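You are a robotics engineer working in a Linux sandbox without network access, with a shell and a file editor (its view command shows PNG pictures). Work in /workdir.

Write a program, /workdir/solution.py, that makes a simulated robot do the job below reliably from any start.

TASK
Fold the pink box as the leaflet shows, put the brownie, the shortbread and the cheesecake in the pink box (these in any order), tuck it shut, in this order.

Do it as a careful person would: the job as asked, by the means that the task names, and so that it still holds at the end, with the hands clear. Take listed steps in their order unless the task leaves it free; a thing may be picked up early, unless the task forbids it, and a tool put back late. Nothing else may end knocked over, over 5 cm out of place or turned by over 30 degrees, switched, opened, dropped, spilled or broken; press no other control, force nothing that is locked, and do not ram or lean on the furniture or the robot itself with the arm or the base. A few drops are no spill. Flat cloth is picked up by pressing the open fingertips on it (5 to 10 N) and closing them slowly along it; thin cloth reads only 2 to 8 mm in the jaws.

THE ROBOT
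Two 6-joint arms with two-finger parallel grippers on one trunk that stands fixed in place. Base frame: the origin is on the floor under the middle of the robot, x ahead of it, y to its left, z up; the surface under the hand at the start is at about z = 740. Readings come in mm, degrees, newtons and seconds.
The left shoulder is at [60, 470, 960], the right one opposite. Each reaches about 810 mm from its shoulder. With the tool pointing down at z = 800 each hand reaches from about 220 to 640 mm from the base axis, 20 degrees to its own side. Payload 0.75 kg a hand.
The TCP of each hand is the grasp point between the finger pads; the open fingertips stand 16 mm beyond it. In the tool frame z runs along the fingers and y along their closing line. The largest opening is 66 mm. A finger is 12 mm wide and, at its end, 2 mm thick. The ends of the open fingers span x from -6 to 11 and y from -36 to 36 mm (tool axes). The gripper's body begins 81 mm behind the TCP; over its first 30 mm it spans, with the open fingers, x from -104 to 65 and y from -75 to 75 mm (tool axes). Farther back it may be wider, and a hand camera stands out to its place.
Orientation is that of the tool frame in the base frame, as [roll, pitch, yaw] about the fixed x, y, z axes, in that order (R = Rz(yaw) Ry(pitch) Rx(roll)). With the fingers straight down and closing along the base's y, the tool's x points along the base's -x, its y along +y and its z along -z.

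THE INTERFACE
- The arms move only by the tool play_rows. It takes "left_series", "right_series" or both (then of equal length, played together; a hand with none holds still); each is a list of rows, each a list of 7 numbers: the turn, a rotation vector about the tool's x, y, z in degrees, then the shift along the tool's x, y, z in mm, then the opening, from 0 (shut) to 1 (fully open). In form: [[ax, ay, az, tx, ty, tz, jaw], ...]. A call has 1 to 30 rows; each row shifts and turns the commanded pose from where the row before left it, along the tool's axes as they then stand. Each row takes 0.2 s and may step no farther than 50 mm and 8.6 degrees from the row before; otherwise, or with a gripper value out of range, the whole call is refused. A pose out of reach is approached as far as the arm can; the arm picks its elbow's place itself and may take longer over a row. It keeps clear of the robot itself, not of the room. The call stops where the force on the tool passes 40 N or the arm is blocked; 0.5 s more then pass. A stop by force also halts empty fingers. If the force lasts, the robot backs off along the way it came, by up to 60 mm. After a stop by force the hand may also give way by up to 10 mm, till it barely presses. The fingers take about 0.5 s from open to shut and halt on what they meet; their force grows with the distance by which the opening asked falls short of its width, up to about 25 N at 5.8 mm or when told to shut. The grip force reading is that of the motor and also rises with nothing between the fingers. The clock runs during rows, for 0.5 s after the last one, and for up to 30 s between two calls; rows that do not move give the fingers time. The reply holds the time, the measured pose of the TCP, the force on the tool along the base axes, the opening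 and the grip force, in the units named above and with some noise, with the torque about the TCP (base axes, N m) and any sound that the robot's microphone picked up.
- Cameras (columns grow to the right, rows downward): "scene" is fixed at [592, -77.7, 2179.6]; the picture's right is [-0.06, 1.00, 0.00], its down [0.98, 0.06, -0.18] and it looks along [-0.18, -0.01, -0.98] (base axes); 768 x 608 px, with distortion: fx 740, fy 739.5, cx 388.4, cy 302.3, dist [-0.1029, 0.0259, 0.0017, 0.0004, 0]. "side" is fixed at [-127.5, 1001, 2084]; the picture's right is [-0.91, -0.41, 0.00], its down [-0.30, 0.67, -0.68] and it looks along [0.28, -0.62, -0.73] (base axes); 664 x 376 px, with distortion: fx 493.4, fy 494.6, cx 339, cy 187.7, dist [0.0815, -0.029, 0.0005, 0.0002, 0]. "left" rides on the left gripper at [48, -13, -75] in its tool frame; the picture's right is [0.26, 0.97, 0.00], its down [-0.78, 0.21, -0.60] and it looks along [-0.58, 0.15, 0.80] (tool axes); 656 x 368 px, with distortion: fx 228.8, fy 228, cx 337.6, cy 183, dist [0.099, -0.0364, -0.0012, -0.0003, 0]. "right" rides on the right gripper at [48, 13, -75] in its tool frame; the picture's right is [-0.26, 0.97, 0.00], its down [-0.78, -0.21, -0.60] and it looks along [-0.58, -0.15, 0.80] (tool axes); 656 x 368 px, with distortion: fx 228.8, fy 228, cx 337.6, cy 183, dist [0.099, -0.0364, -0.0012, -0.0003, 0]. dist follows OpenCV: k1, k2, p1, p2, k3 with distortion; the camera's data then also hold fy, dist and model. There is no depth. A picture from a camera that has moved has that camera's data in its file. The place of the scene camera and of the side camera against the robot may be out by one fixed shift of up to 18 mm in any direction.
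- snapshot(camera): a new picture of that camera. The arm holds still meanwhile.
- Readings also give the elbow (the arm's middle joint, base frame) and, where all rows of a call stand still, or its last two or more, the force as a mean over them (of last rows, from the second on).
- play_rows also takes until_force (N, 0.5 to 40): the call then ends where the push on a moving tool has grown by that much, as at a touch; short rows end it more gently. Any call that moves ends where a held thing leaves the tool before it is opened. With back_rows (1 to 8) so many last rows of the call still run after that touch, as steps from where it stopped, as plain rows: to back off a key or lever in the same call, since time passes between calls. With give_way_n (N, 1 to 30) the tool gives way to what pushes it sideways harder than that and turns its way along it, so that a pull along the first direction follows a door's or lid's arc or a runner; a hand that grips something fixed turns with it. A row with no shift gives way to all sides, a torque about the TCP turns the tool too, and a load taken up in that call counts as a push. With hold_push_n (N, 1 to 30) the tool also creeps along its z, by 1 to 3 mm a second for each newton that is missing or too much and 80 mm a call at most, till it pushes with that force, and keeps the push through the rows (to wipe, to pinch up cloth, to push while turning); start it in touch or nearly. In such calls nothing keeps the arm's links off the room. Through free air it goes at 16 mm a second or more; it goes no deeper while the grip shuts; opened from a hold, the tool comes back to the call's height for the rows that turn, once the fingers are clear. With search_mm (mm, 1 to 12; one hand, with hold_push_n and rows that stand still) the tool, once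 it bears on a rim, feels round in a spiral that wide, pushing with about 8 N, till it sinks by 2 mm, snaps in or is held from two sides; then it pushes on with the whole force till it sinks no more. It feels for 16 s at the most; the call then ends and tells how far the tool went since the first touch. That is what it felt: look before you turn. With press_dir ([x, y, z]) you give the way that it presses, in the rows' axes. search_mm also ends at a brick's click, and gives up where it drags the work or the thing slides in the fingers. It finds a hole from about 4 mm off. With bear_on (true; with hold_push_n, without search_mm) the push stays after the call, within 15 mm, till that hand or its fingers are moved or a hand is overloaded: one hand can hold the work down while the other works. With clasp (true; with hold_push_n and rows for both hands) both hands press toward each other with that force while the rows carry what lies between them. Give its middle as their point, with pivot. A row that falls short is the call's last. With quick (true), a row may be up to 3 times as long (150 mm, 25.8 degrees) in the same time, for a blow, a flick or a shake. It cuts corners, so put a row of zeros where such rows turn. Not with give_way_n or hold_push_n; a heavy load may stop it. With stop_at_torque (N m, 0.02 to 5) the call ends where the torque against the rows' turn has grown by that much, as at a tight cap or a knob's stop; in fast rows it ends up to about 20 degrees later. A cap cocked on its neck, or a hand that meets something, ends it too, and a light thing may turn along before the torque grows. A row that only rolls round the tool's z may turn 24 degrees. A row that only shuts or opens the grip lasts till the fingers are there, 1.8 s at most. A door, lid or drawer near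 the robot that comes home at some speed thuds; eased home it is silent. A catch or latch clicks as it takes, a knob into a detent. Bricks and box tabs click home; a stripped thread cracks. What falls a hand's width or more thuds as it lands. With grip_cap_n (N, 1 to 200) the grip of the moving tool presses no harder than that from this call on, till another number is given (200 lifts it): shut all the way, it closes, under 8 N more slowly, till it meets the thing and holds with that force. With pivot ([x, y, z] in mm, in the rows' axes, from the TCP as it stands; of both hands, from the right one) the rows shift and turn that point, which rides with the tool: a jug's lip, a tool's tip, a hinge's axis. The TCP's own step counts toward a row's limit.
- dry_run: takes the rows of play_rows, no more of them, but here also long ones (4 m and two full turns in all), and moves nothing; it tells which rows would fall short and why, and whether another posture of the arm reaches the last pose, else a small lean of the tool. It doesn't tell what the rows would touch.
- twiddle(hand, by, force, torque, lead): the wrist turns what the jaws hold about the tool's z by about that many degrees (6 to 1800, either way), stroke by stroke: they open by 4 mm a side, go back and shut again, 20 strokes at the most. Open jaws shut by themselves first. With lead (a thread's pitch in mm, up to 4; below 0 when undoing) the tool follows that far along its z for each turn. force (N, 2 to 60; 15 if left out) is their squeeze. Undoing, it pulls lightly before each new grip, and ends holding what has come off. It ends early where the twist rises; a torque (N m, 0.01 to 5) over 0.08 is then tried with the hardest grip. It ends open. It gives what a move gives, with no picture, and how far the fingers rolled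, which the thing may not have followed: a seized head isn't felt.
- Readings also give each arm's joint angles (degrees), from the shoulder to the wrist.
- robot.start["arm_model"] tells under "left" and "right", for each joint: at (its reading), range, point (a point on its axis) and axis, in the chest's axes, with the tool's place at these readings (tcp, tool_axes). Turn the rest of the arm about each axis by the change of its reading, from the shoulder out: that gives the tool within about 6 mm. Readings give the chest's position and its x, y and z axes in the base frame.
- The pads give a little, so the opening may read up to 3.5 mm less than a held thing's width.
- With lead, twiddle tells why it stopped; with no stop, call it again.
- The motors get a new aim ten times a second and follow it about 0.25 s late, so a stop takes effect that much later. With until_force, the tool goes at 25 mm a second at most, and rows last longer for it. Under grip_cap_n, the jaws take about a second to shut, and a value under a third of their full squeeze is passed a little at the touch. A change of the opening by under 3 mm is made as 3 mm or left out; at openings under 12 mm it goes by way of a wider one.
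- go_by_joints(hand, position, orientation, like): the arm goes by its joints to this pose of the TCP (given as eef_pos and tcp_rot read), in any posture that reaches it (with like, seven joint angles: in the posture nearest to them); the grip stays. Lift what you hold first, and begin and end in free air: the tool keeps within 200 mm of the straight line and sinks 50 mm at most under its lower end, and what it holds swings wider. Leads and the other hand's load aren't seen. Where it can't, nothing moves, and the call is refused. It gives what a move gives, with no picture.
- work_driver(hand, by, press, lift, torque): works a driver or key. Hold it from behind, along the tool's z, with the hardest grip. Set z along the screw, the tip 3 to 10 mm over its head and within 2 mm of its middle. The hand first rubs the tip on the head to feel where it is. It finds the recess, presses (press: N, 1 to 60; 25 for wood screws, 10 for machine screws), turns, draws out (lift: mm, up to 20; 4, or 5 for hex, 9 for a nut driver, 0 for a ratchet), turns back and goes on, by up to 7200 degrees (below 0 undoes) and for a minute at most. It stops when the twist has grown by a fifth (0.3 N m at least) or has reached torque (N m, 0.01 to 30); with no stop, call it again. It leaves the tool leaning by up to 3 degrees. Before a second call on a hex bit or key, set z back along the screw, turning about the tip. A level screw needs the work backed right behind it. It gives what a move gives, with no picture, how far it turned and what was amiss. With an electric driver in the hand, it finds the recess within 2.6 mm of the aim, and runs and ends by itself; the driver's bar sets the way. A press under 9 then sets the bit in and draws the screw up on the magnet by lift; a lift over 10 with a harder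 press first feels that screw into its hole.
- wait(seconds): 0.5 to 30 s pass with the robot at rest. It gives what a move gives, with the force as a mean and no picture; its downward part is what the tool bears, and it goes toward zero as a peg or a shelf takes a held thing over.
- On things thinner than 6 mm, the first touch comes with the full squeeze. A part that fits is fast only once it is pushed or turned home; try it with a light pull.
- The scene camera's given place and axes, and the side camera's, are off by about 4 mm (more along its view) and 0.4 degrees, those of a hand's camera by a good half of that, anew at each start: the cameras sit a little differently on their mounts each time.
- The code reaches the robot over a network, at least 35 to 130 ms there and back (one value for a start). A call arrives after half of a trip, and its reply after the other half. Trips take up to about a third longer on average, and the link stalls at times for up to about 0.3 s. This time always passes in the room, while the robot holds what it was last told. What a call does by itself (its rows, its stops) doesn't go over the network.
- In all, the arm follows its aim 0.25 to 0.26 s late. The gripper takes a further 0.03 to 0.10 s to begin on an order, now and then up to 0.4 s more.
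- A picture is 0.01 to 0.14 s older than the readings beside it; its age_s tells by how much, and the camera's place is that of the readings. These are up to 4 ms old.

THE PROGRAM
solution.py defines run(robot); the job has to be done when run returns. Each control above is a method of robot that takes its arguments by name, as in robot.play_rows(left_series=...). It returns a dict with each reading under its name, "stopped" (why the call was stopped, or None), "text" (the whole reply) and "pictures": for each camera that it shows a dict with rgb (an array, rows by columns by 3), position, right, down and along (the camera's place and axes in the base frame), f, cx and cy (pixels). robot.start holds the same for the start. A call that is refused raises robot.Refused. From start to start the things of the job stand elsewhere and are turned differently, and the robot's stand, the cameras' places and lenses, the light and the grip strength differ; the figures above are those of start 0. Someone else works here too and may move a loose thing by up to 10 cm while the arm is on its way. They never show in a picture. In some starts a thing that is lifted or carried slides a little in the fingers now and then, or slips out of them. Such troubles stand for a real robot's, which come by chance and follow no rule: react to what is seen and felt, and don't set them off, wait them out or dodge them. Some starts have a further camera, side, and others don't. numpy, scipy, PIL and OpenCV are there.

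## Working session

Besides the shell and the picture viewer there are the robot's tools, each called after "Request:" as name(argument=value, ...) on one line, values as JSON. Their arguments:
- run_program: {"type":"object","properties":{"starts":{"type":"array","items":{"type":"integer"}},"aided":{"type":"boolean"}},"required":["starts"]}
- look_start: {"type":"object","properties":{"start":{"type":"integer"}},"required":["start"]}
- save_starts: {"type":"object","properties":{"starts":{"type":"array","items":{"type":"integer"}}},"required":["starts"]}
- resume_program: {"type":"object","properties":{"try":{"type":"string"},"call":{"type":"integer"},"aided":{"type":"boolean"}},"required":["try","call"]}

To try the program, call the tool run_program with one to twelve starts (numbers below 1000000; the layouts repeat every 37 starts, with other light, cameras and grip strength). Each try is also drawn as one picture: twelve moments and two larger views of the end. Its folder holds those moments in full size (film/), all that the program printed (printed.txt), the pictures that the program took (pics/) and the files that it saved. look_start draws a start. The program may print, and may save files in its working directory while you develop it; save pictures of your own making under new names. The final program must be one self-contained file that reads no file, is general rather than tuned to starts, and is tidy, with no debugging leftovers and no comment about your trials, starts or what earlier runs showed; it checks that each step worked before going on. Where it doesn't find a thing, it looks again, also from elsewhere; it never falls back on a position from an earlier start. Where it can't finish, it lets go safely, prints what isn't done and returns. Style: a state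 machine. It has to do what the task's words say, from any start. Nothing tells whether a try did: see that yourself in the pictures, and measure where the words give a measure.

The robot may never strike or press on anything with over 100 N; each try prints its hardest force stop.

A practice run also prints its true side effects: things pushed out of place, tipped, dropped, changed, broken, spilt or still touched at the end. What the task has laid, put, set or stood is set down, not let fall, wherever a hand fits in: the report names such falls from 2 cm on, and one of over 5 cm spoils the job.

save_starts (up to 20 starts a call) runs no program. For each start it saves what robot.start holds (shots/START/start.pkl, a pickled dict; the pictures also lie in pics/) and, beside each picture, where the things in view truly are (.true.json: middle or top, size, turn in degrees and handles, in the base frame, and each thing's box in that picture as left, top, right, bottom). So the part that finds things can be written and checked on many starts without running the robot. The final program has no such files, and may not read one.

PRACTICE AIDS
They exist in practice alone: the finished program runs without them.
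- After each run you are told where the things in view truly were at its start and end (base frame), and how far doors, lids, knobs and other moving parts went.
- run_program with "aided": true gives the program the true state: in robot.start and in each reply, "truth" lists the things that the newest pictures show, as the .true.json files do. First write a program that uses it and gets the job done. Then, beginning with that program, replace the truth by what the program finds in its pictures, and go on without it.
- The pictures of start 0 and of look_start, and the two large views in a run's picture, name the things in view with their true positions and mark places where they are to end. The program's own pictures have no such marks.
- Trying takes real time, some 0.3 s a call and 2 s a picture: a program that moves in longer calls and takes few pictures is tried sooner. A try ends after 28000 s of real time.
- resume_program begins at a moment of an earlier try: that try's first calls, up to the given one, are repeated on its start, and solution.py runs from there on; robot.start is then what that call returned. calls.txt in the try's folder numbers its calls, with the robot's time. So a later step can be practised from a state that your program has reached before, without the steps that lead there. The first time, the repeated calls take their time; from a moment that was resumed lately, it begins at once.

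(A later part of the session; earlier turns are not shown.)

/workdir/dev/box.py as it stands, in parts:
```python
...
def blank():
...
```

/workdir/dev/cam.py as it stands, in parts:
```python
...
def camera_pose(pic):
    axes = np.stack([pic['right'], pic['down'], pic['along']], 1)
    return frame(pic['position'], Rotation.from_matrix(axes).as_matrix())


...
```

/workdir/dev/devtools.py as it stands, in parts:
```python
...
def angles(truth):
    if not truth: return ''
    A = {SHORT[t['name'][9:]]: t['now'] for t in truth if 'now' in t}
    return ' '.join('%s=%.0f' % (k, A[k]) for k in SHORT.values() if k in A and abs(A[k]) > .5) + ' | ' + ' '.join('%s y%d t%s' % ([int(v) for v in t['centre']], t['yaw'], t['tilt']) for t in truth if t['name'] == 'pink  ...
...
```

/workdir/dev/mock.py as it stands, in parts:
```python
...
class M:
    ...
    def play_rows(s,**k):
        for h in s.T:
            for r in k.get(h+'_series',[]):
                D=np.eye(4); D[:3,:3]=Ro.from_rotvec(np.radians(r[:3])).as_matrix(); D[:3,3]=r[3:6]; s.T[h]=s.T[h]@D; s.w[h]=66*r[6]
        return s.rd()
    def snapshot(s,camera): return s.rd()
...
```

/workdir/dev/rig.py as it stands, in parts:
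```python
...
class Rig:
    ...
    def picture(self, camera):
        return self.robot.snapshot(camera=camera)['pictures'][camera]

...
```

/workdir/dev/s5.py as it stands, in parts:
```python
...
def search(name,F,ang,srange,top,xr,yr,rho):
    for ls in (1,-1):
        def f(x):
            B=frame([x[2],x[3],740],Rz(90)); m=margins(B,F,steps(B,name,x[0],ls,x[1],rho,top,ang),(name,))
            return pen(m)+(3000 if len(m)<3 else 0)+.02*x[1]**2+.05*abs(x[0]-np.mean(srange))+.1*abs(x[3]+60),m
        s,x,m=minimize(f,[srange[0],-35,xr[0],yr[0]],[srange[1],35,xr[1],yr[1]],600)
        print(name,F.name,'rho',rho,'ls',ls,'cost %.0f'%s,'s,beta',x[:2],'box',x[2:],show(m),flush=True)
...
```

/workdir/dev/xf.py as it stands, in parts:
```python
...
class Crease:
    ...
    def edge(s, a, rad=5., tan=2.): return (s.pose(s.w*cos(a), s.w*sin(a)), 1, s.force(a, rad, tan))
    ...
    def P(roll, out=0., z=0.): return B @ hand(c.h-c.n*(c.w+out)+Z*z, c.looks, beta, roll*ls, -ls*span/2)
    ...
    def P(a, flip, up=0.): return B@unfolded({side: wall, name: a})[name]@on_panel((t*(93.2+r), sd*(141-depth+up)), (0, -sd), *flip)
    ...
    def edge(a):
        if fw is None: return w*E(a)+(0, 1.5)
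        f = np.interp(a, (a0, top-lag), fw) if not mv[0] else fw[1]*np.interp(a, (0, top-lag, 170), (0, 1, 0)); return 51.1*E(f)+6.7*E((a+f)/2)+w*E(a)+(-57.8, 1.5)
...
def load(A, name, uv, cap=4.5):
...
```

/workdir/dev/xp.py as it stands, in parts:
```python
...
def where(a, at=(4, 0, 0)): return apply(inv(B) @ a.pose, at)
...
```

```bash
mkdir -p /workdir/src; cd /workdir/src
cat > a_geometry.py <<'E'
"""Folds the pink box as the leaflet shows, puts the three cakes in it and tucks it shut.

The job is a state machine (class Job). Each state looks at the work, does one stroke on it and looks again;
it is left only when the pictures show that its step is done. Units: mm, degrees, newtons, seconds.
"""
import re
from collections import Counter, namedtuple
from functools import partial
from itertools import product

import cv2
import numpy as np
from scipy.optimize import least_squares
from scipy.spatial.transform import Rotation

TABLE = 740.


class Trouble(Exception):
    """A stroke could not be finished."""


# ------------------------------------------------------------------------------------------------ geometry
inv, norm = np.linalg.inv, np.linalg.norm
X, Y, Z = np.eye(3)


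def cos(angle):
    return np.cos(np.radians(angle))


def sin(angle):
    return np.sin(np.radians(angle))


def polar(length, angle):
    return length * np.array([cos(angle), sin(angle)])


def heading(vector):
    return np.degrees(np.arctan2(vector[1], vector[0]))


def wrap(angle, period=360.):
    return (angle + period / 2) % period - period / 2


def unit(vector):
    return vector / (norm(vector, axis=-1, keepdims=True) + 1e-12)


def sweep(start, end, step):
    """Values from start to end, both included, at most `step` apart."""
    return np.linspace(start, end, int(np.ceil(abs(end - start) / step)) + 1)


def rotm(degrees):
    return cv2.Rodrigues(np.radians(degrees, dtype=float))[0]


def rotvec(R):
    return np.degrees(Rotation.from_matrix(R).as_rotvec())


def Ry(angle):
    c, s = cos(angle), sin(angle)
    return np.array([[c, 0, s], [0, 1, 0], [-s, 0, c]])


def Rz(angle):
    c, s = cos(angle), sin(angle)
    return np.array([[c, -s, 0], [s, c, 0], [0, 0, 1]])


def frame(p=(0, 0, 0), R=np.eye(3)):
    T = np.eye(4)
    T[:3, :3], T[:3, 3] = R, p
    return T


def on_table(x, y, turn):
    return frame((x, y, TABLE), Rz(turn))


def place_of(T):
    return np.array([T[0, 3], T[1, 3], heading(T[:, 0])])


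def apply(T, points):
    return np.asarray(points, float) @ T[:3, :3].T + T[:3, 3]


def twist(x):
    return frame(x[:3], rotm(x[3:]))


def untwist(T):
    return np.r_[T[:3, 3], rotvec(T[:3, :3])]


def raised(T, height):
    return frame(height * Z) @ T


def between(A, B, t):
    return frame(A[:3, 3] + t * (B[:3, 3] - A[:3, 3]), A[:3, :3] @ rotm(t * rotvec(A[:3, :3].T @ B[:3, :3])))


def shell(bounds, step):
    """Points on the faces of a block."""
    grid = np.stack(np.meshgrid(*[sweep(low, high, step) for low, high in bounds], indexing='ij'), -1)
    outside = np.ones(grid.shape[:3], bool)
    outside[1:-1, 1:-1, 1:-1] = False
    return grid[outside]


def off_block(points, bounds):
    """Distance of each point from a block; negative inside it."""
    low, high = np.array(bounds, float).T
    beyond = np.maximum(low - points, points - high)
    return norm(np.maximum(beyond, 0), axis=-1) + np.minimum(beyond.max(-1), 0)
E
cat > b_arm.py <<'E'


# ------------------------------------------------------------------------------------------------ the robot
# Hand poses have the tool's axes and lie midway between the fingertips.
TIP = 16.                                       # fingertips beyond the TCP
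WIDE = 66.                                      # largest opening
CHISEL = (-2., 10.3)                            # a fingertip's edge, along the tool's x
BODY = (((-30, 35), (-80, 80), (-118, -90)), ((35, 65), (-30, 30), (-115, -84)),
        ((-104, -30), (-25, 25), (-150, -100)), ((-35, 35), (-35, 35), (-250, -116)))
FINGER = np.array([(0, -2, 10.3, 0, 2), (45, -20, 21, 4, 24), (65, -28, 26, 2, 28), (88, -20, 20, 0, 25)])
BODY_POINTS = np.vstack([shell(block, 45) for block in BODY])
FINGER_POINTS = np.array([(x, y, -back) for back, *sizes in np.vstack([FINGER, FINGER[:2].mean(0)])
                          for x in sizes[:2] for y in sizes[2:]])

UPPER, FORE, WRIST = np.array([59.5, 0, 300.]), 300., 199.7 + TIP
Q_MIN = np.array([-175., -104, 2, -175, -105, -175])
Q_MAX = np.array([175., 70, 178, 175, 126, 175])
FRICTION = np.array([.22, .6, .48, .2, .2, .2])           # dead band of each joint, degrees
STIFFNESS = np.array([90., 280, 240, 55, 100, 20])        # N m / rad

Point = namedtuple('Point', 'pose gap force', defaults=(None, (0, 0, 0)))
Aim = namedtuple('Aim', 'motors point lead')


def as_point(point):
    return point if isinstance(point, Point) else Point(point)


def hand(p, looks, lean=0., roll=0., finger=0.):
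    """Pose with a fingertip's lowest corner at p. The camera faces the heading `looks`; the fingers point `lean`
    degrees toward that heading and `roll` degrees to its left. That fingertip lies `finger` left of the middle."""
    R = Rz(looks) @ rotm([roll, 0, 0]) @ Ry(-lean) @ np.diag([-1., 1, -1])
    return frame(p, R) @ frame((-np.interp(lean, (-4, 4), CHISEL), -finger, 0))


def hand_points(pose, gap):
    finger = FINGER_POINTS + gap / 2 * Y
    return apply(pose, np.vstack([BODY_POINTS, finger, finger * (1, -1, 1)]))


def off_hand(points, pose, gap):
    """Least distance of the points from the hand."""
    if not len(points):
        return np.inf
    p = apply(inv(pose), points)
    back, aside = -p[:, 2], abs(p[:, 1]) - gap / 2
    x0, x1, y0, y1 = (np.interp(back, FINGER[:, 0], column) for column in FINGER.T[1:])
    beyond = np.stack([np.maximum(x0 - p[:, 0], p[:, 0] - x1), np.maximum(y0 - aside, aside - y1),
                       np.maximum(-back, back - 90)], 1)
    fingers = norm(np.maximum(beyond, 0), axis=1) + np.minimum(beyond.max(1), 0)
    return min(fingers.min(), *(off_block(p, block).min() for block in BODY))


class Arm:
    """One arm: its kinematics, its readings and what it was last told."""

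    def __init__(self, name, start):
        self.name = name
        self.side = 1. if name == 'right' else -1.
        self.shoulder = np.array([60., -470 * self.side, 960.])
        self.offset = np.zeros(6)                   # true joint angles less the motors' readings
        self.bias = np.zeros(6)                     # how far the joints come to rest short of their aims
        self.read(start)
        self.given_mount = self.mount = inv(self.reading) @ camera_pose(start['pictures'][name])
        self.aim = Aim(self.reading, Point(self.pose, self.width), np.zeros(6))

    def read(self, reply):
        R = Rotation.from_euler('xyz', reply[self.name + '_tcp_rot'], degrees=True).as_matrix()
        self.reading = frame(reply[self.name + '_eef_pos'], R) @ frame(TIP * Z)
        q = self.ik(self.reading)
        self.q = np.delete(np.array(reply[self.name + '_joint angles'], float), 2) if q is None else q
        self.width = reply[self.name + '_grip_width']

    @property
    def pose(self):
        return self.fk(self.q + self.offset)

    @property
    def goal(self):
        return self.aim.point.pose

    def fk(self, q):
        turn = Rz(self.side * q[0])
        fore = turn @ Ry(q[1] + q[2])
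        R = fore @ Rz(self.side * q[3]) @ Ry(q[4]) @ Rz(self.side * q[5])
        return frame(self.shoulder + turn @ Ry(q[1]) @ UPPER + FORE * fore[:, 2] + WRIST * R[:, 2], R)

    def ik(self, T):
        wrist = T[:3, 3] - WRIST * T[:3, 2] - self.shoulder
        upper = norm(UPPER)
        c = (wrist @ wrist - upper ** 2 - FORE ** 2) / (2 * upper * FORE)
        if abs(c) > 1:
            return None
        bend, crank = np.arccos(c), np.arctan2(UPPER[0], UPPER[2])
        lift = np.arctan2(norm(wrist[:2]), wrist[2]) - np.arctan2(FORE * np.sin(bend), upper + FORE * np.cos(bend))
        q1, q2, q3 = heading(wrist), np.degrees(lift - crank), np.degrees(bend + crank)
        W = (Rz(q1) @ Ry(q2 + q3)).T @ T[:3, :3]
        q5 = np.degrees(np.arccos(np.clip(W[2, 2], -1, 1)))
        return np.array([self.side * q1, q2, q3, self.side * heading(W[:2, 2]), q5,
                         self.side * heading([-W[2, 0], W[2, 1]])])

    def room(self, T):
        """Degrees to the nearest joint limit or singular posture; negative where T is out of reach."""
        q = self.ik(T)
        if q is None:
            return -30.
        q = q - self.offset
        return min((q - Q_MIN).min(), (Q_MAX - q).min(), (q[2] - 20) / 2, (q[4] - 8) / 2, 130 - abs(q[3]))

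    def swing(self, A, B):
        """Poses from A to B with the joints turning evenly."""
        q0, q1 = self.ik(A), self.ik(B)
        if q0 is None or q1 is None:
            raise Trouble('the %s arm cannot reach that far' % self.name)
        return [self.fk(q0 + t * (q1 - q0)) for t in sweep(0, 1, 6 / (abs(q1 - q0).max() + 1))[1:]]

    def jacobian(self, q):
        """Motion of the hand (m, rad) per radian of each joint."""
        T = self.fk(q)
        nudged = [self.fk(q + .01 * joint) for joint in np.eye(6)]
        return np.stack([np.r_[np.degrees(N[:3, 3] - T[:3, 3]) / 1000, rotvec(N[:3, :3] @ T[:3, :3].T)] / .01
                         for N in nudged], 1)

    def wind_up(self, q, force, lead):
        """Degrees by which the soft joints' aims must run ahead for the fingertips to press with this force."""
        if not np.any(force):
            return np.zeros(6)
        J = self.jacobian(q)
        firm = np.clip((-force[2] - 8) / 10, 0, 1)
        from_lead = np.linalg.solve(J.T, STIFFNESS * np.radians(lead))[2]
        return np.degrees(J[:3].T @ (force - firm * from_lead * Z) / STIFFNESS)

    def aims(self, way, step, turn):
        """The motors' aims along a way, in short steps. Each joint's aim leads by its dead band as it moves."""
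        last, lead, q_last, aims = self.aim.point, self.aim.lead, self.ik(self.goal), []
        for point in map(as_point, way):
            gap, force = last.gap if point.gap is None else point.gap, np.array(point.force, float)
            change = point.pose - last.pose
            far = max(norm(change[:3, 3]), norm(change[:3, 3] - TIP * change[:3, 2]), norm(force - last.force))
            rows = max(far / step, norm(rotvec(last.pose[:3, :3].T @ point.pose[:3, :3])) / turn, .5)
            for t in sweep(0, 1, 1.0001 / rows)[1:]:
                at = Point(between(last.pose, point.pose, t), last.gap + t * (gap - last.gap),
                           last.force + t * (force - last.force))
                q = self.ik(at.pose)
                if q is None or (q - self.offset > Q_MAX - 1).any() or (q - self.offset < Q_MIN + 1).any():
                    raise Trouble('the %s arm cannot reach that far' % self.name)
                if q_last is not None:
                    lead = np.clip(lead + 4 * (q - q_last), -FRICTION, FRICTION)
                motors = q - self.offset + self.bias + lead + self.wind_up(q, at.force, lead)
                aims.append(Aim(self.fk(motors), at, lead))
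                q_last = q
            last = Point(point.pose, gap, force)
        return aims

    def correction(self):
        """An aim that takes up what the joints still miss their goal by."""
        wanted = self.ik(self.goal) - self.offset
        miss, lead = wanted - self.q, self.aim.lead
        lagging = (miss * lead > 0) & (abs(lead) > .8 * FRICTION)
        self.bias = self.bias + np.where(lagging, .6, .25) * np.clip(miss, -1, 1)
        lead = np.where(abs(miss) > .07, .85 * np.sign(miss) * FRICTION, .7 * lead)
        return Aim(self.fk(wanted + self.bias + lead), self.aim.point, lead)

    def halt(self):
        """After a stop the robot aims at the pose that it reads."""
        self.aim = Aim(self.reading, Point(self.pose, self.aim.point.gap), np.zeros(6))


class Rig:
    """Moves the arms through true hand poses (base frame) and takes pictures."""

    def __init__(self, robot):
        self.robot = robot
        self.left, self.right = self.arms = Arm('left', robot.start), Arm('right', robot.start)
        self.clicks = 0

    def take(self, reply):
        for arm in self.arms:
            arm.read(reply)
        heard = re.search(r'heard:(.*)', reply['text'])
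        self.clicks += heard.group(1).count('click') if heard else 0
        return reply

    def wait(self, seconds):
        self.take(self.robot.wait(seconds=seconds))

    def view(self, arm=None):
        """A picture from this arm's hand, or from the scene camera."""
        name = arm.name if arm else 'scene'
        return View(self.robot.snapshot(camera=name)['pictures'][name], arm)

    @staticmethod
    def row(A, B):
        step = inv(A @ frame(-TIP * Z)) @ B @ frame(-TIP * Z)
        return np.r_[rotvec(step[:3, :3]), step[:3, 3]]

    def play(self, plans, **options):
        """Sends each arm's aims as rows. A call that ends only because a grip changed is taken up again."""
        count = max(map(len, plans.values()))
        todo = [{arm: plan[min(i, len(plan) - 1)] for arm, plan in plans.items()} for i in range(count)]
        while todo:
            series, done = {arm.name + '_series': [] for arm in plans}, [0]
            while len(done) <= 30 and done[-1] < len(todo):
                aims = todo[done[-1]]
                steps = np.array([self.row(arm.aim.motors, aim.motors) for arm, aim in aims.items()])
                parts = max(1, np.ceil(np.max(norm(steps.reshape(-1, 2, 3), axis=2) / (8.4, 48))))
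                for arm, aim in aims.items():
                    motors = between(arm.aim.motors, aim.motors, 1 / parts)
                    opening = np.clip(aim.point.gap / WIDE, 0, 1)
                    series[arm.name + '_series'].append(np.r_[self.row(arm.aim.motors, motors), opening].tolist())
                    arm.aim = aim._replace(motors=motors)
                done.append(done[-1] + int(parts == 1))
            stopped = self.take(self.robot.play_rows(**series, **options))['stopped']
            if stopped and 'left the tool' in stopped:
                row = re.search(r'row (\d+)', stopped)
                for arm in plans:
                    arm.aim = arm.aim._replace(motors=arm.reading)
                todo = todo[min(done[int(row.group(1)) if row else -1], len(todo) - 1):]
            elif stopped:
                for arm in plans:
                    arm.halt()
                raise Trouble(stopped.split(';')[0])
            else:
                todo = todo[done[-1]:]

    def move(self, ways, step=40., turn=7., rest=0, grip=None):
        """Each arm follows its way, by at most `step` and `turn` a row, and then stands for `rest` rows."""
        plans = {arm: arm.aims(list(way) + list(way[-1:]) * rest, step, turn) for arm, way in ways.items()}
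        self.play(plans, **({} if grip is None else {'grip_cap_n': grip}))

    def settle(self, arm, within=1.):
        for _ in range(4):
            if norm((arm.goal - arm.pose)[:3, 3]) > within:
                self.play({arm: [arm.correction()] * 2})
E
cat > c_box.py <<'E'


# ------------------------------------------------------------------------------------------------ the things
# Box frame: origin under the middle of the base, u (x) toward the front wall, v (y) across, z up. The box is
# worked with its front toward the left arm, so that the side at +v is the one near the robot.
CARD = 3.
WALL, RIM, INNER, LID = 51.1, 6.7, 48.9, 183.3          # from crease to crease, or to the free edge
CAKES = {'cheesecake': (65., 42., 23.), 'shortbread': (65., 40., 19.), 'brownie': (50., 50., 22.)}


class Panel:
    """A flat piece of the blank. It turns up about a crease through `pivot`, from which it lies toward `out`."""

    def __init__(self, parent, pivot, out, outline):
        self.parent, self.pivot, self.out = parent, np.r_[pivot, CARD / 2], np.r_[out, 0.]
        outline = np.array(outline, np.float32)
        self.outline = (outline if cv2.contourArea(outline, True) > 0 else outline[::-1]).astype(float)
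        self.width = ((self.outline - pivot) @ out).max()
        spots = product(*map(partial(sweep, step=12), self.outline.min(0), self.outline.max(0)))
        self.points = np.array([(*spot, CARD / 2) for spot in spots if cv2.pointPolygonTest(outline, spot, True) > -3])

    def hinge(self, angle):
        R = rotm(angle * np.array([self.out[1], -self.out[0], 0]))
        return frame(self.pivot - R @ self.pivot, R)


def cut_blank():
    def mirrored(*half):
        return list(half) + [(u, -v) for u, v in half[::-1]]

    panels = {
        'base': Panel(None, (0, 0), (0, 0), mirrored((96.6, 91.5), (-96.6, 91.5))),
        'front': Panel('base', (96.6, 0), (1, 0), mirrored((147.7, 92), (96.6, 92))),
        'rim': Panel('front', (147.7, 0), (1, 0), mirrored((154.4, 88.5), (147.7, 88.5))),
        'inner': Panel('rim', (154.4, 0), (1, 0), mirrored((203.3, 32.5), (206.3, 34.5), (206.3, 66), (203.3, 68),
                                                           (203.3, 86), (154.4, 88.5))),
        'back': Panel('base', (-96.6, 0), (-1, 0), mirrored((-96.6, 92), (-147.7, 92))),
        'lid': Panel('back', (-147.7, 0), (-1, 0), mirrored((-147.7, 87.2), (-331, 87.2))),
        'flap': Panel('lid', (-331, 0), (-1, 0), mirrored((-331, 83), (-374.5, 70.5)))}
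    side = np.array([(93.2, 91.5), (93.2, 142.7), (-93.2, 142.7), (-93.2, 91.5)])
    wing = np.array([(-155, 87.2), (-156, 95), (-162, 105), (-178, 118), (-202, 130.5), (-308, 130.5), (-325, 87.2)])
    ear = np.array([(93.2, 94.5), (152.3, 94.5), (152.3, 131), (132.5, 141), (93.2, 141)])
    for name, v in (('far', -1), ('near', 1)):
        panels[name + ' side'] = Panel('base', (0, 91.5 * v), (0, v), side * (1, v))
        panels[name + ' wing'] = Panel('lid', (0, 87.2 * v), (0, v), wing * (1, v))
        for end, u in (('front', 1), ('back', -1)):
            panels['%s %s ear' % (name, end)] = Panel(name + ' side', (93.2 * u, 0), (u, 0), ear * (u, v))
    return panels


PANELS = cut_blank()


def unfolded(angles):
    """Where each panel lies in the box frame, for these crease angles."""
    poses = {}
    for name, panel in PANELS.items():
        poses[name] = poses[panel.parent] @ panel.hinge(angles.get(name, 0.)) if panel.parent else np.eye(4)
    return poses


def card_points(angles):
    return np.vstack([apply(pose, PANELS[name].points) for name, pose in unfolded(angles).items()])


def cake_block(name):
    length, width, height = CAKES[name]
    return (-length / 2, length / 2), (-width / 2, width / 2), (0, height)


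class Room:
    """What is known of the box, of the cakes and of what the hands must keep clear of."""
    PLATFORM = ((-300, 180), (-800, 800), (0, 832))          # the robot's own stand

    def __init__(self):
        self.box = None                                      # pose of the box frame
        self.angles = {name: 0. for name in PANELS if name != 'base'}
        self.cakes = {}                                      # pose of each cake, at the middle of its foot
        self.leaflet = None                                  # pose of the middle of its foot, and half its width
        self.table_from = None                               # the table is known to reach this near the robot

    def card(self):
        return apply(self.box, card_points(self.angles)) if self.box is not None else np.zeros((0, 3))

    def cake_points(self, but=None):
        return np.vstack([np.zeros((0, 3))] + [apply(pose, shell(cake_block(name), 8))
                                               for name, pose in self.cakes.items() if name != but])

    def off_leaflet(self, points):
        if self.leaflet is None:
            return np.inf
        pose, half = self.leaflet
        x, y, z = apply(inv(pose), points).T
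        return np.max([.85 * (.6 * z - x), abs(y) - half, z - 300], 0).min()

    def off_fixtures(self, points):
        return min(off_block(points, self.PLATFORM).min(), self.off_leaflet(points))
E
grep -n "rest\|grip\|lifted" /workdir/runs/074_start23/printed.txt | cut -c1-170 | head; grep -n "rest\|under\|over\|level" /workdir/runs/047_start23/printed.txt | cut -c1-150; cut -c1-170 /workdir/runs/075_start23/printed.txt | head -8; ls /workdir/runs/074_start23 /workdir/runs/074_start23/pics
```

```text
1:grip [-249.    22.3] w 1.8 F [ 1. -1.  4.] 0.0 [0.0, 63.7, 89.3, 0.0, 89.9, 0.0]  [402, -8, 741] y-179 t0;
2:lifted [-203.2  120.7] w 1.9 F [-7.  6.  0.] 30.0 [11.0, 63.7, 89.9, 0.0, 89.9, 0.0]  [403, -10, 745] y-178 t2;
3:rest [-224.3  140.1] w 32.8 F [-1.  0. -3.] 7 [-2.7, 63.7, 89.2, 0.0, 89.9, 90.5]  [403, -9, 741] y-178 t0;
8:rest [-284.   131.5] w 65.9 F [ 1. -2.  3.] 36 [-0.6, 63.5, 89.2, 91.6, 0.0, 90.5]  [403, -8, 741] y-178 t0;
3:rest [142.8  92.9] w 26.9 F [ 1.  0. -4.] [23.3, 13.1, 60.4, 80.9, 81.8, 77.5]  [383, -89, 741] y-179 t0;
4:under [118.7  33.1] w 65.9 F [5. 1. 2.] [23.3, 13.1, 60.4, 80.8, 100.8, 77.5]  [383, -89, 741] y-179 t0;
6:over [84.3 59.5] w 45.6 F [-3. -3. -2.] [86.1, 13.0, 60.2, 79.2, 88.7, 88.6]  [383, -90, 741] y-178 t0;
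7:level [80.1 53.8] w 39.8 F [7. 2. 5.] [90.8, 12.7, 77.4, 79.2, 92.1, 92.2]  [383, -90, 741] y-178 t0;
up [-110.7  210. ] w 0.0 F [-4.  4. -0.] 82.7 [6.0, 56.2, 89.2, 91.5, 0.0, 0.0]  [368, 45, 741] y-179 t0;
l 60 [ 31.4 137.7] w 0.0 F [-7.  5. -0.] 90.5 [57.3, 56.2, 89.2, 91.5, 0.0, 0.0]  [368, 45, 741] y-179 t0;
l 82 [56.3 83.9] w 0.0 F [-3.  1.  2.] 90.5 [79.2, 56.2, 89.1, 91.5, 0.0, 0.0]  [368, 45, 741] y-179 t0;
off [  9.4 160.9] w 0.0 F [ 7. -6. -0.] 79.8 [58.1, 56.2, 89.1, 91.5, 0.0, 0.0]  [368, 44, 741] y-179 t0;
CHECKPOINT m call 496
braced [-101.3   42.9] w 0.0 F [-5.  5.  4.] 53.5 [47.4, 0.0, 89.1, 91.5, 88.0, 88.9]  [369, 72, 741] y-178 t0;
[81. 55. 65.] [ 49.5 178. ] w 0.0 F [-1.  0.  2.] 53.4 [47.5, 56.2, 89.1, 91.5, 88.0, 88.9]  [369, 73, 741] y-178 t0;
[89. 66. 88.] [ 75.8 114.4] w 0.0 F [-0.  1.  2.] 53.4 [47.5, 0.0, 89.1, 91.5, 88.0, 88.9]  [369, 74, 741] y-178 t0;
/workdir/runs/074_start23:
calls.txt
ck_k.pkl
ck_l.pkl
dyn.pkl
film
film.png
log.pkl
pics
printed.txt
solution.py

/workdir/runs/074_start23/pics:
481_scene.json
481_scene.png
487_scene.json
487_scene.png
496_scene.json
496_scene.png
500_scene.json
500_scene.png
510_scene.json
510_scene.png
522_scene.json
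522_scene.png
533_scene.json
533_scene.png
535_scene.json
535_scene.png
```

```bash
cd /workdir; for d in runs/*; do n=$(ls $d/pics 2>/dev/null | grep -c "\(left\|right\).png"); [ $n -gt 0 ] && echo -n "$d:$n "; done; echo; cat dev/mont.py; python3 dev/mont.py pics/t.png 2 1 $(ls runs/022_start23/pics/*right.png | sed -n '2p;5p') runs/053_start23/pics/*.png
```

```text
runs/003_start0:8 runs/004_start14:46 runs/004_start8:46 runs/005_start8:2 runs/006_start18:18 runs/007_start18:2 runs/008_start18:2 runs/009_start18:24 runs/010_start18:5 runs/011_start18:2 runs/012_start18:6 runs/013_start18:4 runs/014_start18:1 runs/016_start18:1 runs/018_start18:3 runs/019_start18:4 runs/020_start18:4 runs/022_start23:18 runs/023_start23:2 runs/043_start23:2 runs/051_start23:4 runs/053_start23:2 runs/057_start23:2 
import sys,glob
from PIL import Image, ImageDraw
def mont(files,out,cols=2,scale=1.0,crop=None):
    ims=[Image.open(f).convert('RGB') for f in files]
    if crop: ims=[i.crop(crop) for i in ims]
    ims=[i.resize((int(i.width*scale),int(i.height*scale)),Image.LANCZOS) for i in ims]
    w=max(i.width for i in ims);h=max(i.height for i in ims)
    W=Image.new('RGB',(w*cols,h*((len(ims)+cols-1)//cols)))
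    for k,(i,f) in enumerate(zip(ims,files)):
        ImageDraw.Draw(i).text((3,3),f.split('/')[-1],fill=(255,255,0))
        W.paste(i,(w*(k%cols),h*(k//cols)))
    W.save(out)
if __name__=='__main__':
    mont(sys.argv[4:],sys.argv[1],int(sys.argv[2]),float(sys.argv[3]))
```

View /workdir/pics/t.png

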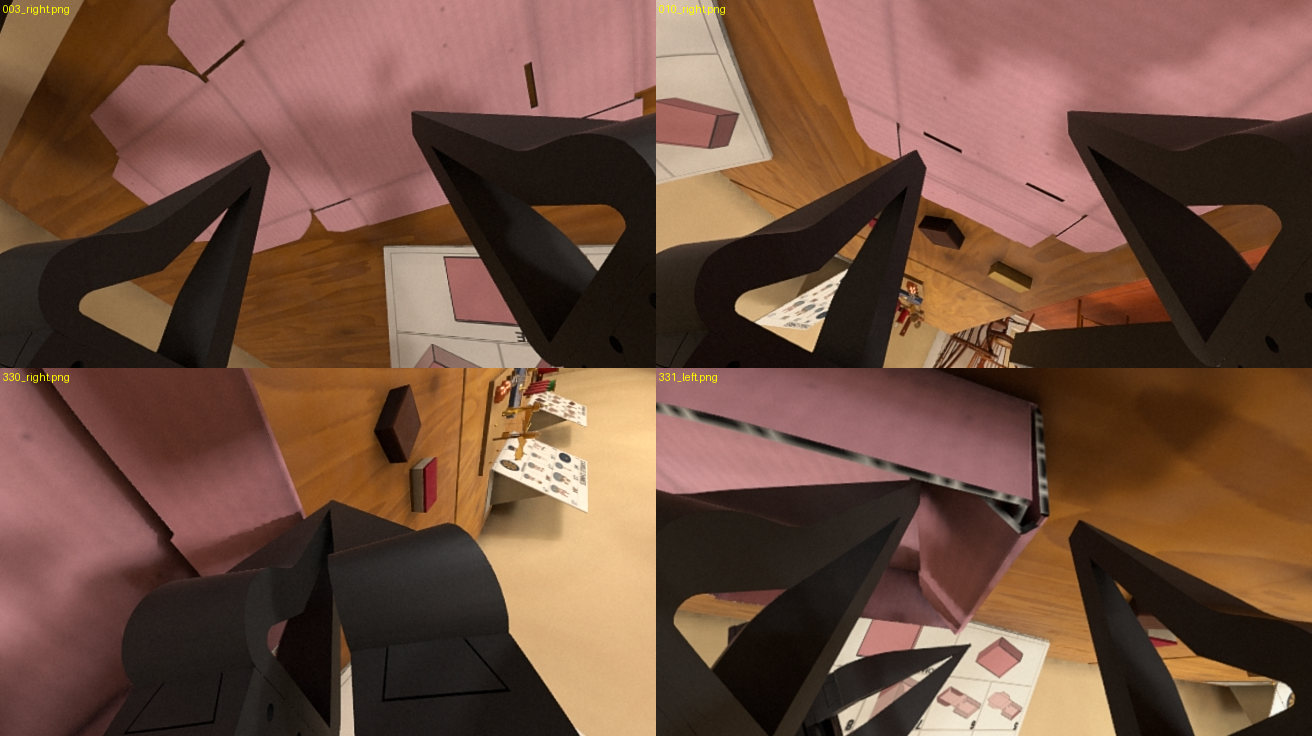

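```bash
cd /workdir/src
cat > d_sight.py <<'E'


# ------------------------------------------------------------------------------------------------ sight
# Colour of each cake's top against the table's: log of red, then of green and blue over red.
CAKE_TINTS = {'cheesecake': (0., -.79, .24), 'shortbread': (.35, .26, .47), 'brownie': (-.49, .04, .55)}
TINT_SPREAD = (.4, .14, .2)
SIGHT = np.array([-sin(17), 0, cos(17)])        # the middle of what the open fingers leave free, in tool axes


def camera_pose(picture):
    axes = np.stack([picture['right'], picture['down'], picture['along']], 1)
    return frame(picture['position'], Rotation.from_matrix(axes).as_matrix())


def viewing(arm, eye, target, looks):
    """Hand pose that has the camera at `eye` and the target in its free field."""
    R = hand((0, 0, 0), looks)[:3, :3]
    axis = np.cross(R @ SIGHT, unit(target - eye))
    R = rotm(unit(axis) * np.degrees(np.arcsin(min(1, norm(axis))))) @ R
    return frame(eye - R @ arm.mount[:3, 3], R)


class View:
    """One picture with the pose of its camera. Its colours are split into shares of pink card, wood and grey."""

    def __init__(self, picture, arm=None):
        self.arm, self.q = arm, arm and arm.q
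        self.pose = arm.pose @ arm.mount if arm else camera_pose(picture)
        self.focal = np.array([picture['f'], picture.get('fy', picture['f'])])
        self.centre = np.array([picture['cx'], picture['cy']])
        self.distortion = picture.get('dist', np.zeros(5))
        self.rgb = cv2.GaussianBlur(picture['rgb'].astype(np.float32), (0, 0), .7)
        r, g, b = np.moveaxis(self.rgb + 2, -1, 0)
        self.table_colour = self.typical((b < .66 * g) & (r > 1.3 * g) & (r > 45), (130, 80, 32))
        pink = self.typical((b > .85 * g) & (r > 1.2 * g) & (r > 90), (190, 130, 135))
        shares = self.rgb @ inv(np.array([pink, self.table_colour, (128, 128, 128)])).astype(np.float32)
        self.pink, self.wood, self.grey = np.moveaxis(shares, -1, 0).copy()

    def typical(self, mask, usual):
        return np.median(self.rgb[mask][::3], 0) if mask.sum() > 1500 else np.array(usual, np.float32)

    def pixels(self, points, pose=None):
        p = apply(inv(self.pose if pose is None else pose), points)
        x, y = np.moveaxis(np.clip(p[..., :2] / np.maximum(p[..., 2:], 1e-3), -1.9, 1.9), -1, 0)
        k1, k2, p1, p2, k3 = self.distortion
        r2 = np.minimum(x * x + y * y, 3.2)
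        gain = 1 + r2 * (k1 + r2 * (k2 + r2 * k3))
        return self.centre + self.focal * np.stack([x * gain + 2 * p1 * x * y + p2 * (r2 + 2 * x * x),
                                                    y * gain + 2 * p2 * x * y + p1 * (r2 + 2 * y * y)], -1)

    @staticmethod
    def sample(image, pixels):
        return cv2.remap(image, pixels.astype(np.float32), None, cv2.INTER_LINEAR)

    def plan(self, image, xs, ys, z):
        """The image laid out on a level plane, its rows at xs and its columns at ys."""
        return self.sample(image, self.pixels(np.stack(np.broadcast_arrays(xs[:, None], ys, z), -1)))

    def cast(self, points, z):
        """Where the camera sees these points against a level plane."""
        eye = self.pose[:3, 3]
        return (eye + (points - eye) * (z - eye[2]) / (points[:, 2:] - eye[2]))[:, :2]

    def tint(self):
        t = np.log((self.rgb + 4) / (self.table_colour + 4))
        return t - t[..., :1] * np.float32([0, 1, 1])

    def is_pink(self):
        return (self.pink > .3) & (self.pink > 1.5 * self.wood) & (self.pink > self.grey)

    def is_wood(self):
        return (self.wood > .25) & (self.wood > 2 * abs(self.pink)) & (self.wood > 1.5 * self.grey)


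def best_match(view, image, z, centre, reach, mm, stencils):
    """Slides each stencil over the image's plan around `centre`. Gives the best score, its place and its key."""
    size = len(next(iter(stencils.values()))) // 2
    xs, ys = (middle + mm * np.arange(-size - half // mm, size + half // mm + 1) for middle, half in zip(centre, reach))
    plan, found = view.plan(image, xs, ys, z), []
    for key, stencil in stencils.items():
        _, score, _, (column, row) = cv2.minMaxLoc(cv2.matchTemplate(plan, stencil, cv2.TM_CCORR))
        found.append((score, xs[row + size], ys[column + size], key))
    return max(found)


def painted(outlines, size, mm):
    """A square stencil that is 1 inside these outlines."""
    stencil = np.zeros((2 * size + 1, 2 * size + 1), np.uint8)
    for outline in outlines:
        cv2.fillPoly(stencil, [np.int32(np.round(16 * (outline[:, ::-1] / mm + size)))], 1, shift=4)
    return stencil.astype(np.float32)


def find_box(view, angles, centre, reach, turns, mm=4.):
    """Rough pose of the box by its outline, or None."""
    faces = [apply(pose, np.insert(PANELS[name].outline, 2, CARD / 2, 1)) for name, pose in unfolded(angles).items()]
    stencils = {}
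    for turn in turns:
        pose = on_table(*centre, turn)
        stencil = painted([view.cast(apply(pose, face), TABLE) - centre for face in faces], int(420 / mm), mm)
        stencils[turn] = stencil / stencil.sum()
    score, *place = best_match(view, np.float32(view.is_pink()) - view.is_wood(), TABLE, centre, reach, mm, stencils)
    return on_table(*place) if score > .55 else None


def find_cake(view, name, centre, reach, foot=TABLE, mm=1.):
    """Pose of a cake by its top face, or None."""
    length, width, height = CAKES[name]
    likeness = np.exp(-.5 * (((view.tint() - CAKE_TINTS[name]) / TINT_SPREAD) ** 2).sum(-1))
    corners, size, stencils = shell(cake_block(name), 100), int(56 / mm), {}
    for turn in np.arange(0, 90 if length == width else 180, 2. * mm):
        seen = view.cast(apply(frame((*centre, foot), Rz(turn)), corners), foot + height) - centre
        top, whole = (painted([cv2.convexHull(np.float32(part))[:, 0]], size, mm) for part in (seen[1::2], seen))
        ring = cv2.dilate(whole, cv2.getStructuringElement(cv2.MORPH_ELLIPSE, (2 * int(7 / mm) + 1,) * 2)) - whole
        stencils[turn] = top / top.sum() - .7 * ring / ring.sum()
    score, x, y, turn = best_match(view, np.float32(np.minimum(2 * likeness, 1)), foot + height, centre, reach, mm,
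                                   stencils)
    return frame((x, y, foot), Rz(turn)) if score > .45 else None


def find_leaflet(view, mm=3.):
    """The foot of the leaflet, which is the near edge of a large white patch: its pose and half its length."""
    xs, ys = np.arange(420, 790, mm), np.arange(-700, 350, mm)
    tint = view.tint()
    white = view.plan(np.float32((tint[..., 0] > -.1) & (tint[..., 1] > .3) & (tint[..., 2] > .95)), xs, ys, TABLE)
    white = cv2.morphologyEx(np.uint8(white > .5), cv2.MORPH_CLOSE, np.ones((5, 5), np.uint8))
    white = cv2.morphologyEx(white, cv2.MORPH_OPEN, np.ones((3, 3), np.uint8))
    patches = [patch for patch in cv2.findContours(white, cv2.RETR_EXTERNAL, cv2.CHAIN_APPROX_NONE)[0]
               if np.ptp(patch[:, 0, 0]) * mm > 150]
    if not patches:
        return None
    hull = cv2.convexHull(min(patches, key=lambda patch: patch[:, 0, 1].min()))
    corners = cv2.approxPolyDP(hull, 2, True)[:, 0, ::-1] * mm + (xs[0], ys[0])
    a, b = max(zip(corners, np.roll(corners, -1, 0)), key=lambda edge: edge[1][1] - edge[0][1])
    pose = on_table(*(a + b) / 2, heading(b - a) - 90)
    return pose, norm(b - a) / 2 + 5
E
cat > /workdir/dev/t1.py <<'E'
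import pickle,json,time
for f in ('a_geometry','b_arm','c_box','d_sight'): exec(open(f'/workdir/src/{f}.py').read())
np.set_printoptions(precision=0,suppress=True,linewidth=200)
ims=[]
for s in range(37):
    st=pickle.load(open(f'/workdir/shots/{s}/start.pkl','rb')); v=View(st['pictures']['scene']); t0=time.time()
    T={t['name']:t for t in json.load(open(f'/workdir/shots/{s}/pics/000_scene.true.json'))['things']}
    B=find_box(v,{},np.array([400.,-150]),(250,300),np.arange(0,360,4.),6.); o=''
    if B is not None:
        p=place_of(B); B=find_box(v,{},p[:2],(12,12),p[2]+np.arange(-4,4.1,1),2.); e=place_of(B)-[*T['pink box']['centre'][:2],T['pink box']['yaw']-90]; e[2]=wrap(e[2]); o=str(e)
    else: e=np.zeros(3)
    C=[]
    for n in CAKES:
        c=find_cake(v,n,np.array([470.,100]),(260,380),mm=3.)
        if c is None: o+=' %s -'%n[:2]; continue
        C.append(c)
        if n in T: d=place_of(c)-[*T[n]['centre'][:2],T[n]['yaw']]-[*e[:2],0]; d[2]=wrap(d[2],90 if n=='brownie' else 180); o+=' %s%s'%(n[:2],d if abs(d).max()>5 else '')
        else: o+=' %s?'%n[:2]
    l=find_leaflet(v); print(s,o,l and (place_of(l[0]),int(l[1])))
    xs,ys=np.arange(140,800,5.),np.arange(-800,480,5.); im=v.plan(v.rgb,xs,ys,740.).astype(np.uint8); P=lambda p:(int((p[1]+800)/5),int((p[0]-140)/5))
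    if l: cv2.line(im,P(apply(l[0],[0,-l[1],0])),P(apply(l[0],[0,l[1],0])),(0,255,0),1)
    for c in C: cv2.circle(im,P(c[:2,3]),9,(0,255,255))
    ims.append(im)
ims+=[ims[0]*0]*3; print(time.time()-t0)
cv2.imwrite('/workdir/pics/t.png',np.vstack([np.hstack(ims[i:i+5]) for i in range(0,40,5)])[...,::-1])
E
python3 /workdir/dev/t1.py
```

```text
0 [4. 3. 0.] ch sh br[-104. -245.  -36.] (array([ 628., -253.,   -9.]), 214)
1 [2. 1. 0.] ch sh br[-129.   12.   23.] (array([ 638., -206.,    6.]), 208)
2 [ 9. -2.  0.] ch[-1.  0.  6.] sh - br (array([722., -48.,  -3.]), 216)
3 [-1. -3.  1.] ch[ 4.  5. 14.] sh br[1. 6. 7.] (array([ 638., -356.,   -6.]), 205)
4 [-2.  6.  0.] ch sh br[-102. -289.   38.] (array([ 634., -280.,   -4.]), 215)
5 [ -2. -10.   0.] ch sh[-3.  6.  7.] br[-13.  -6. -12.] (array([765., -34.,  10.]), 142)
6 [3. 7. 0.] ch sh br (array([ 636., -228.,   -8.]), 209)
7 [ 3. -3.  0.] ch[ 2.  9. 10.] sh[ 0.  9. -5.] br[ 2. 13. 13.] (array([750., -60.,   2.]), 216)
8 [1. 0. 0.] ch[ 2.  1. -9.] sh br[ -68. -320.   35.] (array([ 710., -282.,   -5.]), 214)
9 [-4. -4.  0.] ch - sh[-93.  24. -25.] br[-32. -75.  22.] (array([ 668., -146.,  -15.]), 214)
10 [ 2. -2.  0.] ch[ 1.  6. 19.] sh - br[ 4.  6. 18.] (array([ 584., -332.,   -4.]), 174)
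11 [-3.  4.  0.] ch[ 1. -3. -7.] sh br (array([ 663., -272.,    6.]), 208)
12 [ 1. -6.  0.] ch sh br[-5.  6.  3.] (array([ 650., -217.,    0.]), 200)
13 [9. 8. 0.] ch sh br (array([ 732., -174.,   -2.]), 210)
14 [ 7. -5.  0.] ch sh br (array([ 686., -330.,   -1.]), 213)
15 [1. 4. 0.] ch[-1. -2.  6.] sh br[-3. -3. -7.] (array([ 722., -288.,   -4.]), 207)
16 [-3. 14.  0.] ch sh br[-8.  6. -6.] (array([ 608., -250.,   -0.]), 215)
17 [10.  7.  0.] ch sh[-169.  261.   -7.] br (array([694., -98.,  -2.]), 213)
18 [ 3. -4.  0.] ch sh br (array([615., -12.,  -3.]), 213)
19 [ 2.  0. -1.] ch[-1. -2.  6.] sh br (array([ 603., -102.,   -7.]), 215)
20 [5. 2. 0.] ch[ 1.  6. 15.] sh br (array([ 724., -176.,    8.]), 215)
21 [ 1. -7.  0.] ch sh br[-15.  12.   9.] (array([ 633., -242.,    6.]), 217)
22 [ 9. -2.  0.] ch sh br[-1.  6.  0.] (array([ 624., -174.,    2.]), 216)
23 [ 2. 10.  1.] ch[-4.  3.  7.] sh br (array([657.,  52., -20.]), 210)
24 [-1.  1.  0.] ch - sh br[-93. -29.  18.] (array([ 735., -244.,   12.]), 210)
25 [ 6. -3.  0.] ch - sh br[0. 2. 7.] (array([ 650., -217.,  -18.]), 216)
26 [4. 9. 0.] ch sh br[-3.  6. -9.] (array([ 660., -152.,   -2.]), 213)
27 [0. 7. 0.] ch sh[-1.  0. -6.] br[2. 9. 5.] (array([ 681., -259.,   -1.]), 212)
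28 [ 5. -8.  0.] ch sh br[-1.  6.  3.] (array([ 663., -138.,    3.]), 213)
29 [16. -4.  0.] ch sh br[ -5.   8. -31.] (array([ 730., -265.,  -13.]), 217)
30 [-4.  1.  0.] ch - sh br[7. 1. 6.] (array([582., -38.,  -1.]), 153)
31 [-2.  7.  0.] ch[-1.  1.  9.] sh br - (array([ 717., -126.,    9.]), 216)
32 [ 4. -3.  0.] ch[  0.   2. -13.] sh[-1.  2. -6.] br[ -3.   3. -12.] (array([ 642., -314.,   -2.]), 216)
33 [-1.  4. -1.] ch - sh - br (array([ 650., -163.,   12.]), 213)
34 [-3. -6.  0.] ch sh - br[ 0. -2. -7.] (array([ 639., -194.,    5.]), 214)
35 [-2.  0.  0.] ch sh br[-3.  6.  1.] (array([740., -97.,  -6.]), 192)
36 [12. -8.  0.] ch[0. 1. 7.] sh br (array([ 680., -121.,   17.]), 143)
0.35820913314819336
```

View /workdir/pics/t.png

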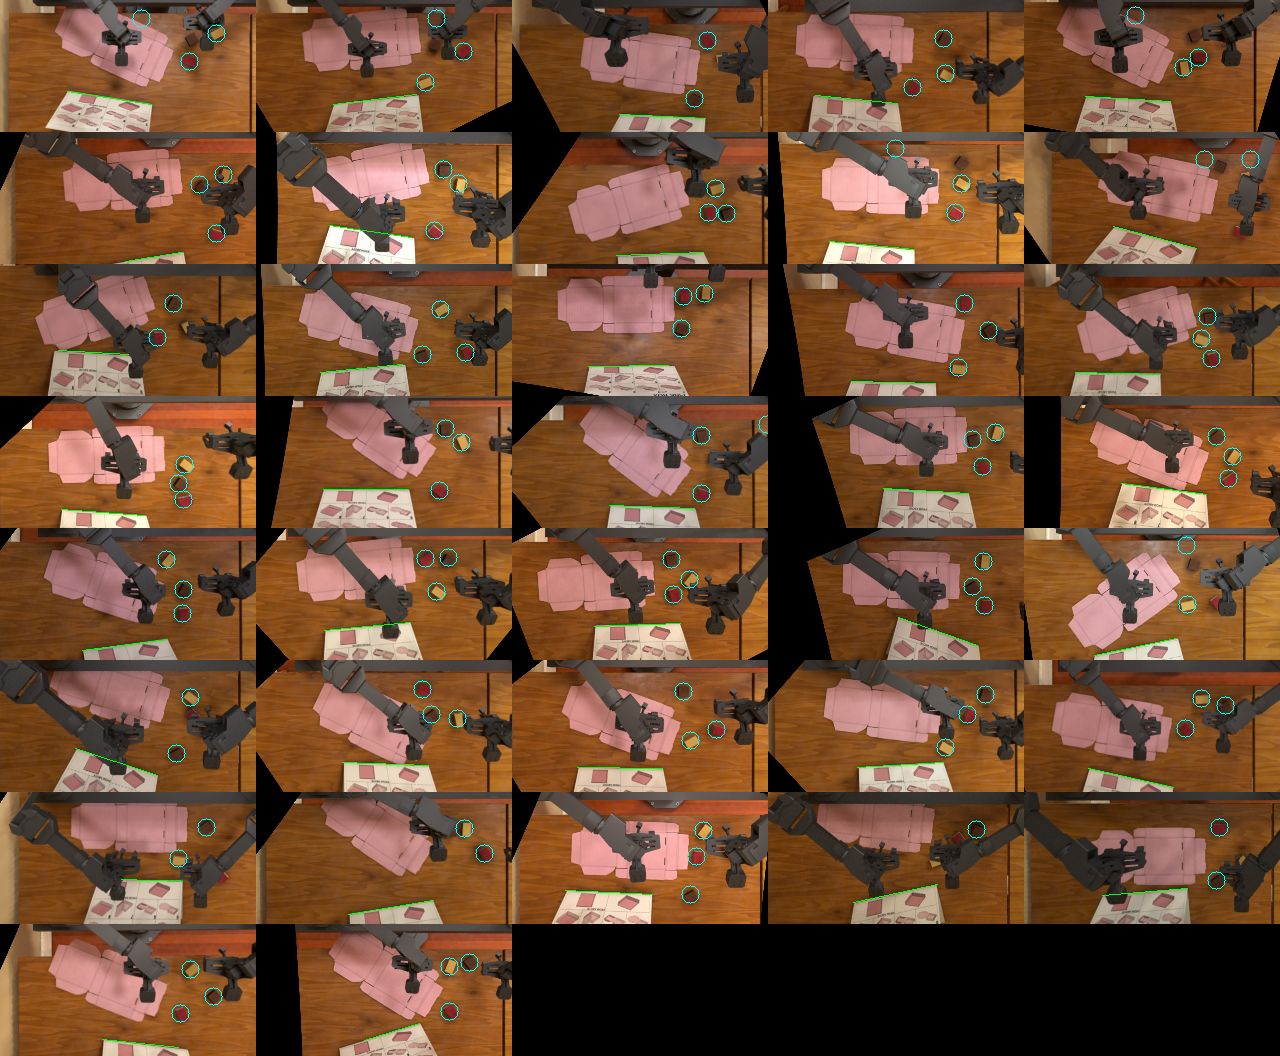

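```bash
cd /workdir; python3 - <<'E'
import re
s=open('src/d_sight.py').read()
s=s.replace('''    def tint(self):
        t = np.log((self.rgb + 4) / (self.table_colour + 4))
''','''    def tint(self):
        """Colours against those of the wood nearby, so that glare and shade count for little."""
        weight = np.float32((self.wood > .45) & (self.wood > 3 * abs(self.pink)) & (self.wood > self.grey))[..., None]
        size = int(60 * self.focal[0] / (self.pose[2, 3] - TABLE))
        sums = np.dstack([self.rgb * weight, weight])
        sums = cv2.blur(cv2.blur(sums, (size, size)), (size, size)) + .02 * np.float32([*self.table_colour, 1])
        t = np.log((self.rgb + 4) / (sums[..., :3] / sums[..., 3:] + 4))
''')
open('src/d_sight.py','w').write(s)
E
cat > dev/t2.py <<'E'
import pickle,json,time
for f in ('a_geometry','b_arm','c_box','d_sight'): exec(open(f'/workdir/src/{f}.py').read())
np.set_printoptions(precision=2,suppress=True,linewidth=200)
C={n:[] for n in CAKES}; ims=[]
for s in range(37):
    st=pickle.load(open(f'/workdir/shots/{s}/start.pkl','rb')); v=View(st['pictures']['scene']); t=v.tint()
    T={t['name']:t for t in json.load(open(f'/workdir/shots/{s}/pics/000_scene.true.json'))['things']}
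    for n in CAKES:
        if n not in T: continue
        l,tp,r,b=T[n]['box']; y,x=int((tp+b)/2),int((l+r)/2); c=np.median(t[y-4:y+5,x-4:x+5].reshape(-1,3),0)
        if c[2]<.9: C[n].append(c)
        if n=='brownie': ims.append(cv2.resize(st['pictures']['scene']['rgb'][y-30:y+30,x-30:x+30],None,fx=2,fy=2)); cv2.putText(ims[-1],'%d %.1f %.1f %.1f'%(s,*c),(1,10),0,.35,(255,255,255))
for n,v in C.items(): print(n,np.percentile(v,[3,15,50,85,97],axis=0).T)
ims+=[ims[0]*0]*10; cv2.imwrite('/workdir/pics/t.png',np.vstack([np.hstack(ims[i:i+10]) for i in range(0,40,10)])[...,::-1])
E
python3 dev/t2.py
```

```text
cheesecake [[ 0.    0.06  0.09  0.17  0.23]
 [-0.85 -0.84 -0.81 -0.77 -0.75]
 [-0.07  0.03  0.16  0.21  0.23]]
shortbread [[0.23 0.38 0.45 0.52 0.58]
 [0.16 0.2  0.23 0.25 0.26]
 [0.09 0.25 0.36 0.47 0.51]]
brownie [[-0.46 -0.42 -0.34 -0.28 -0.25]
 [-0.05 -0.02  0.02  0.04  0.05]
 [ 0.09  0.24  0.41  0.5   0.56]]
```

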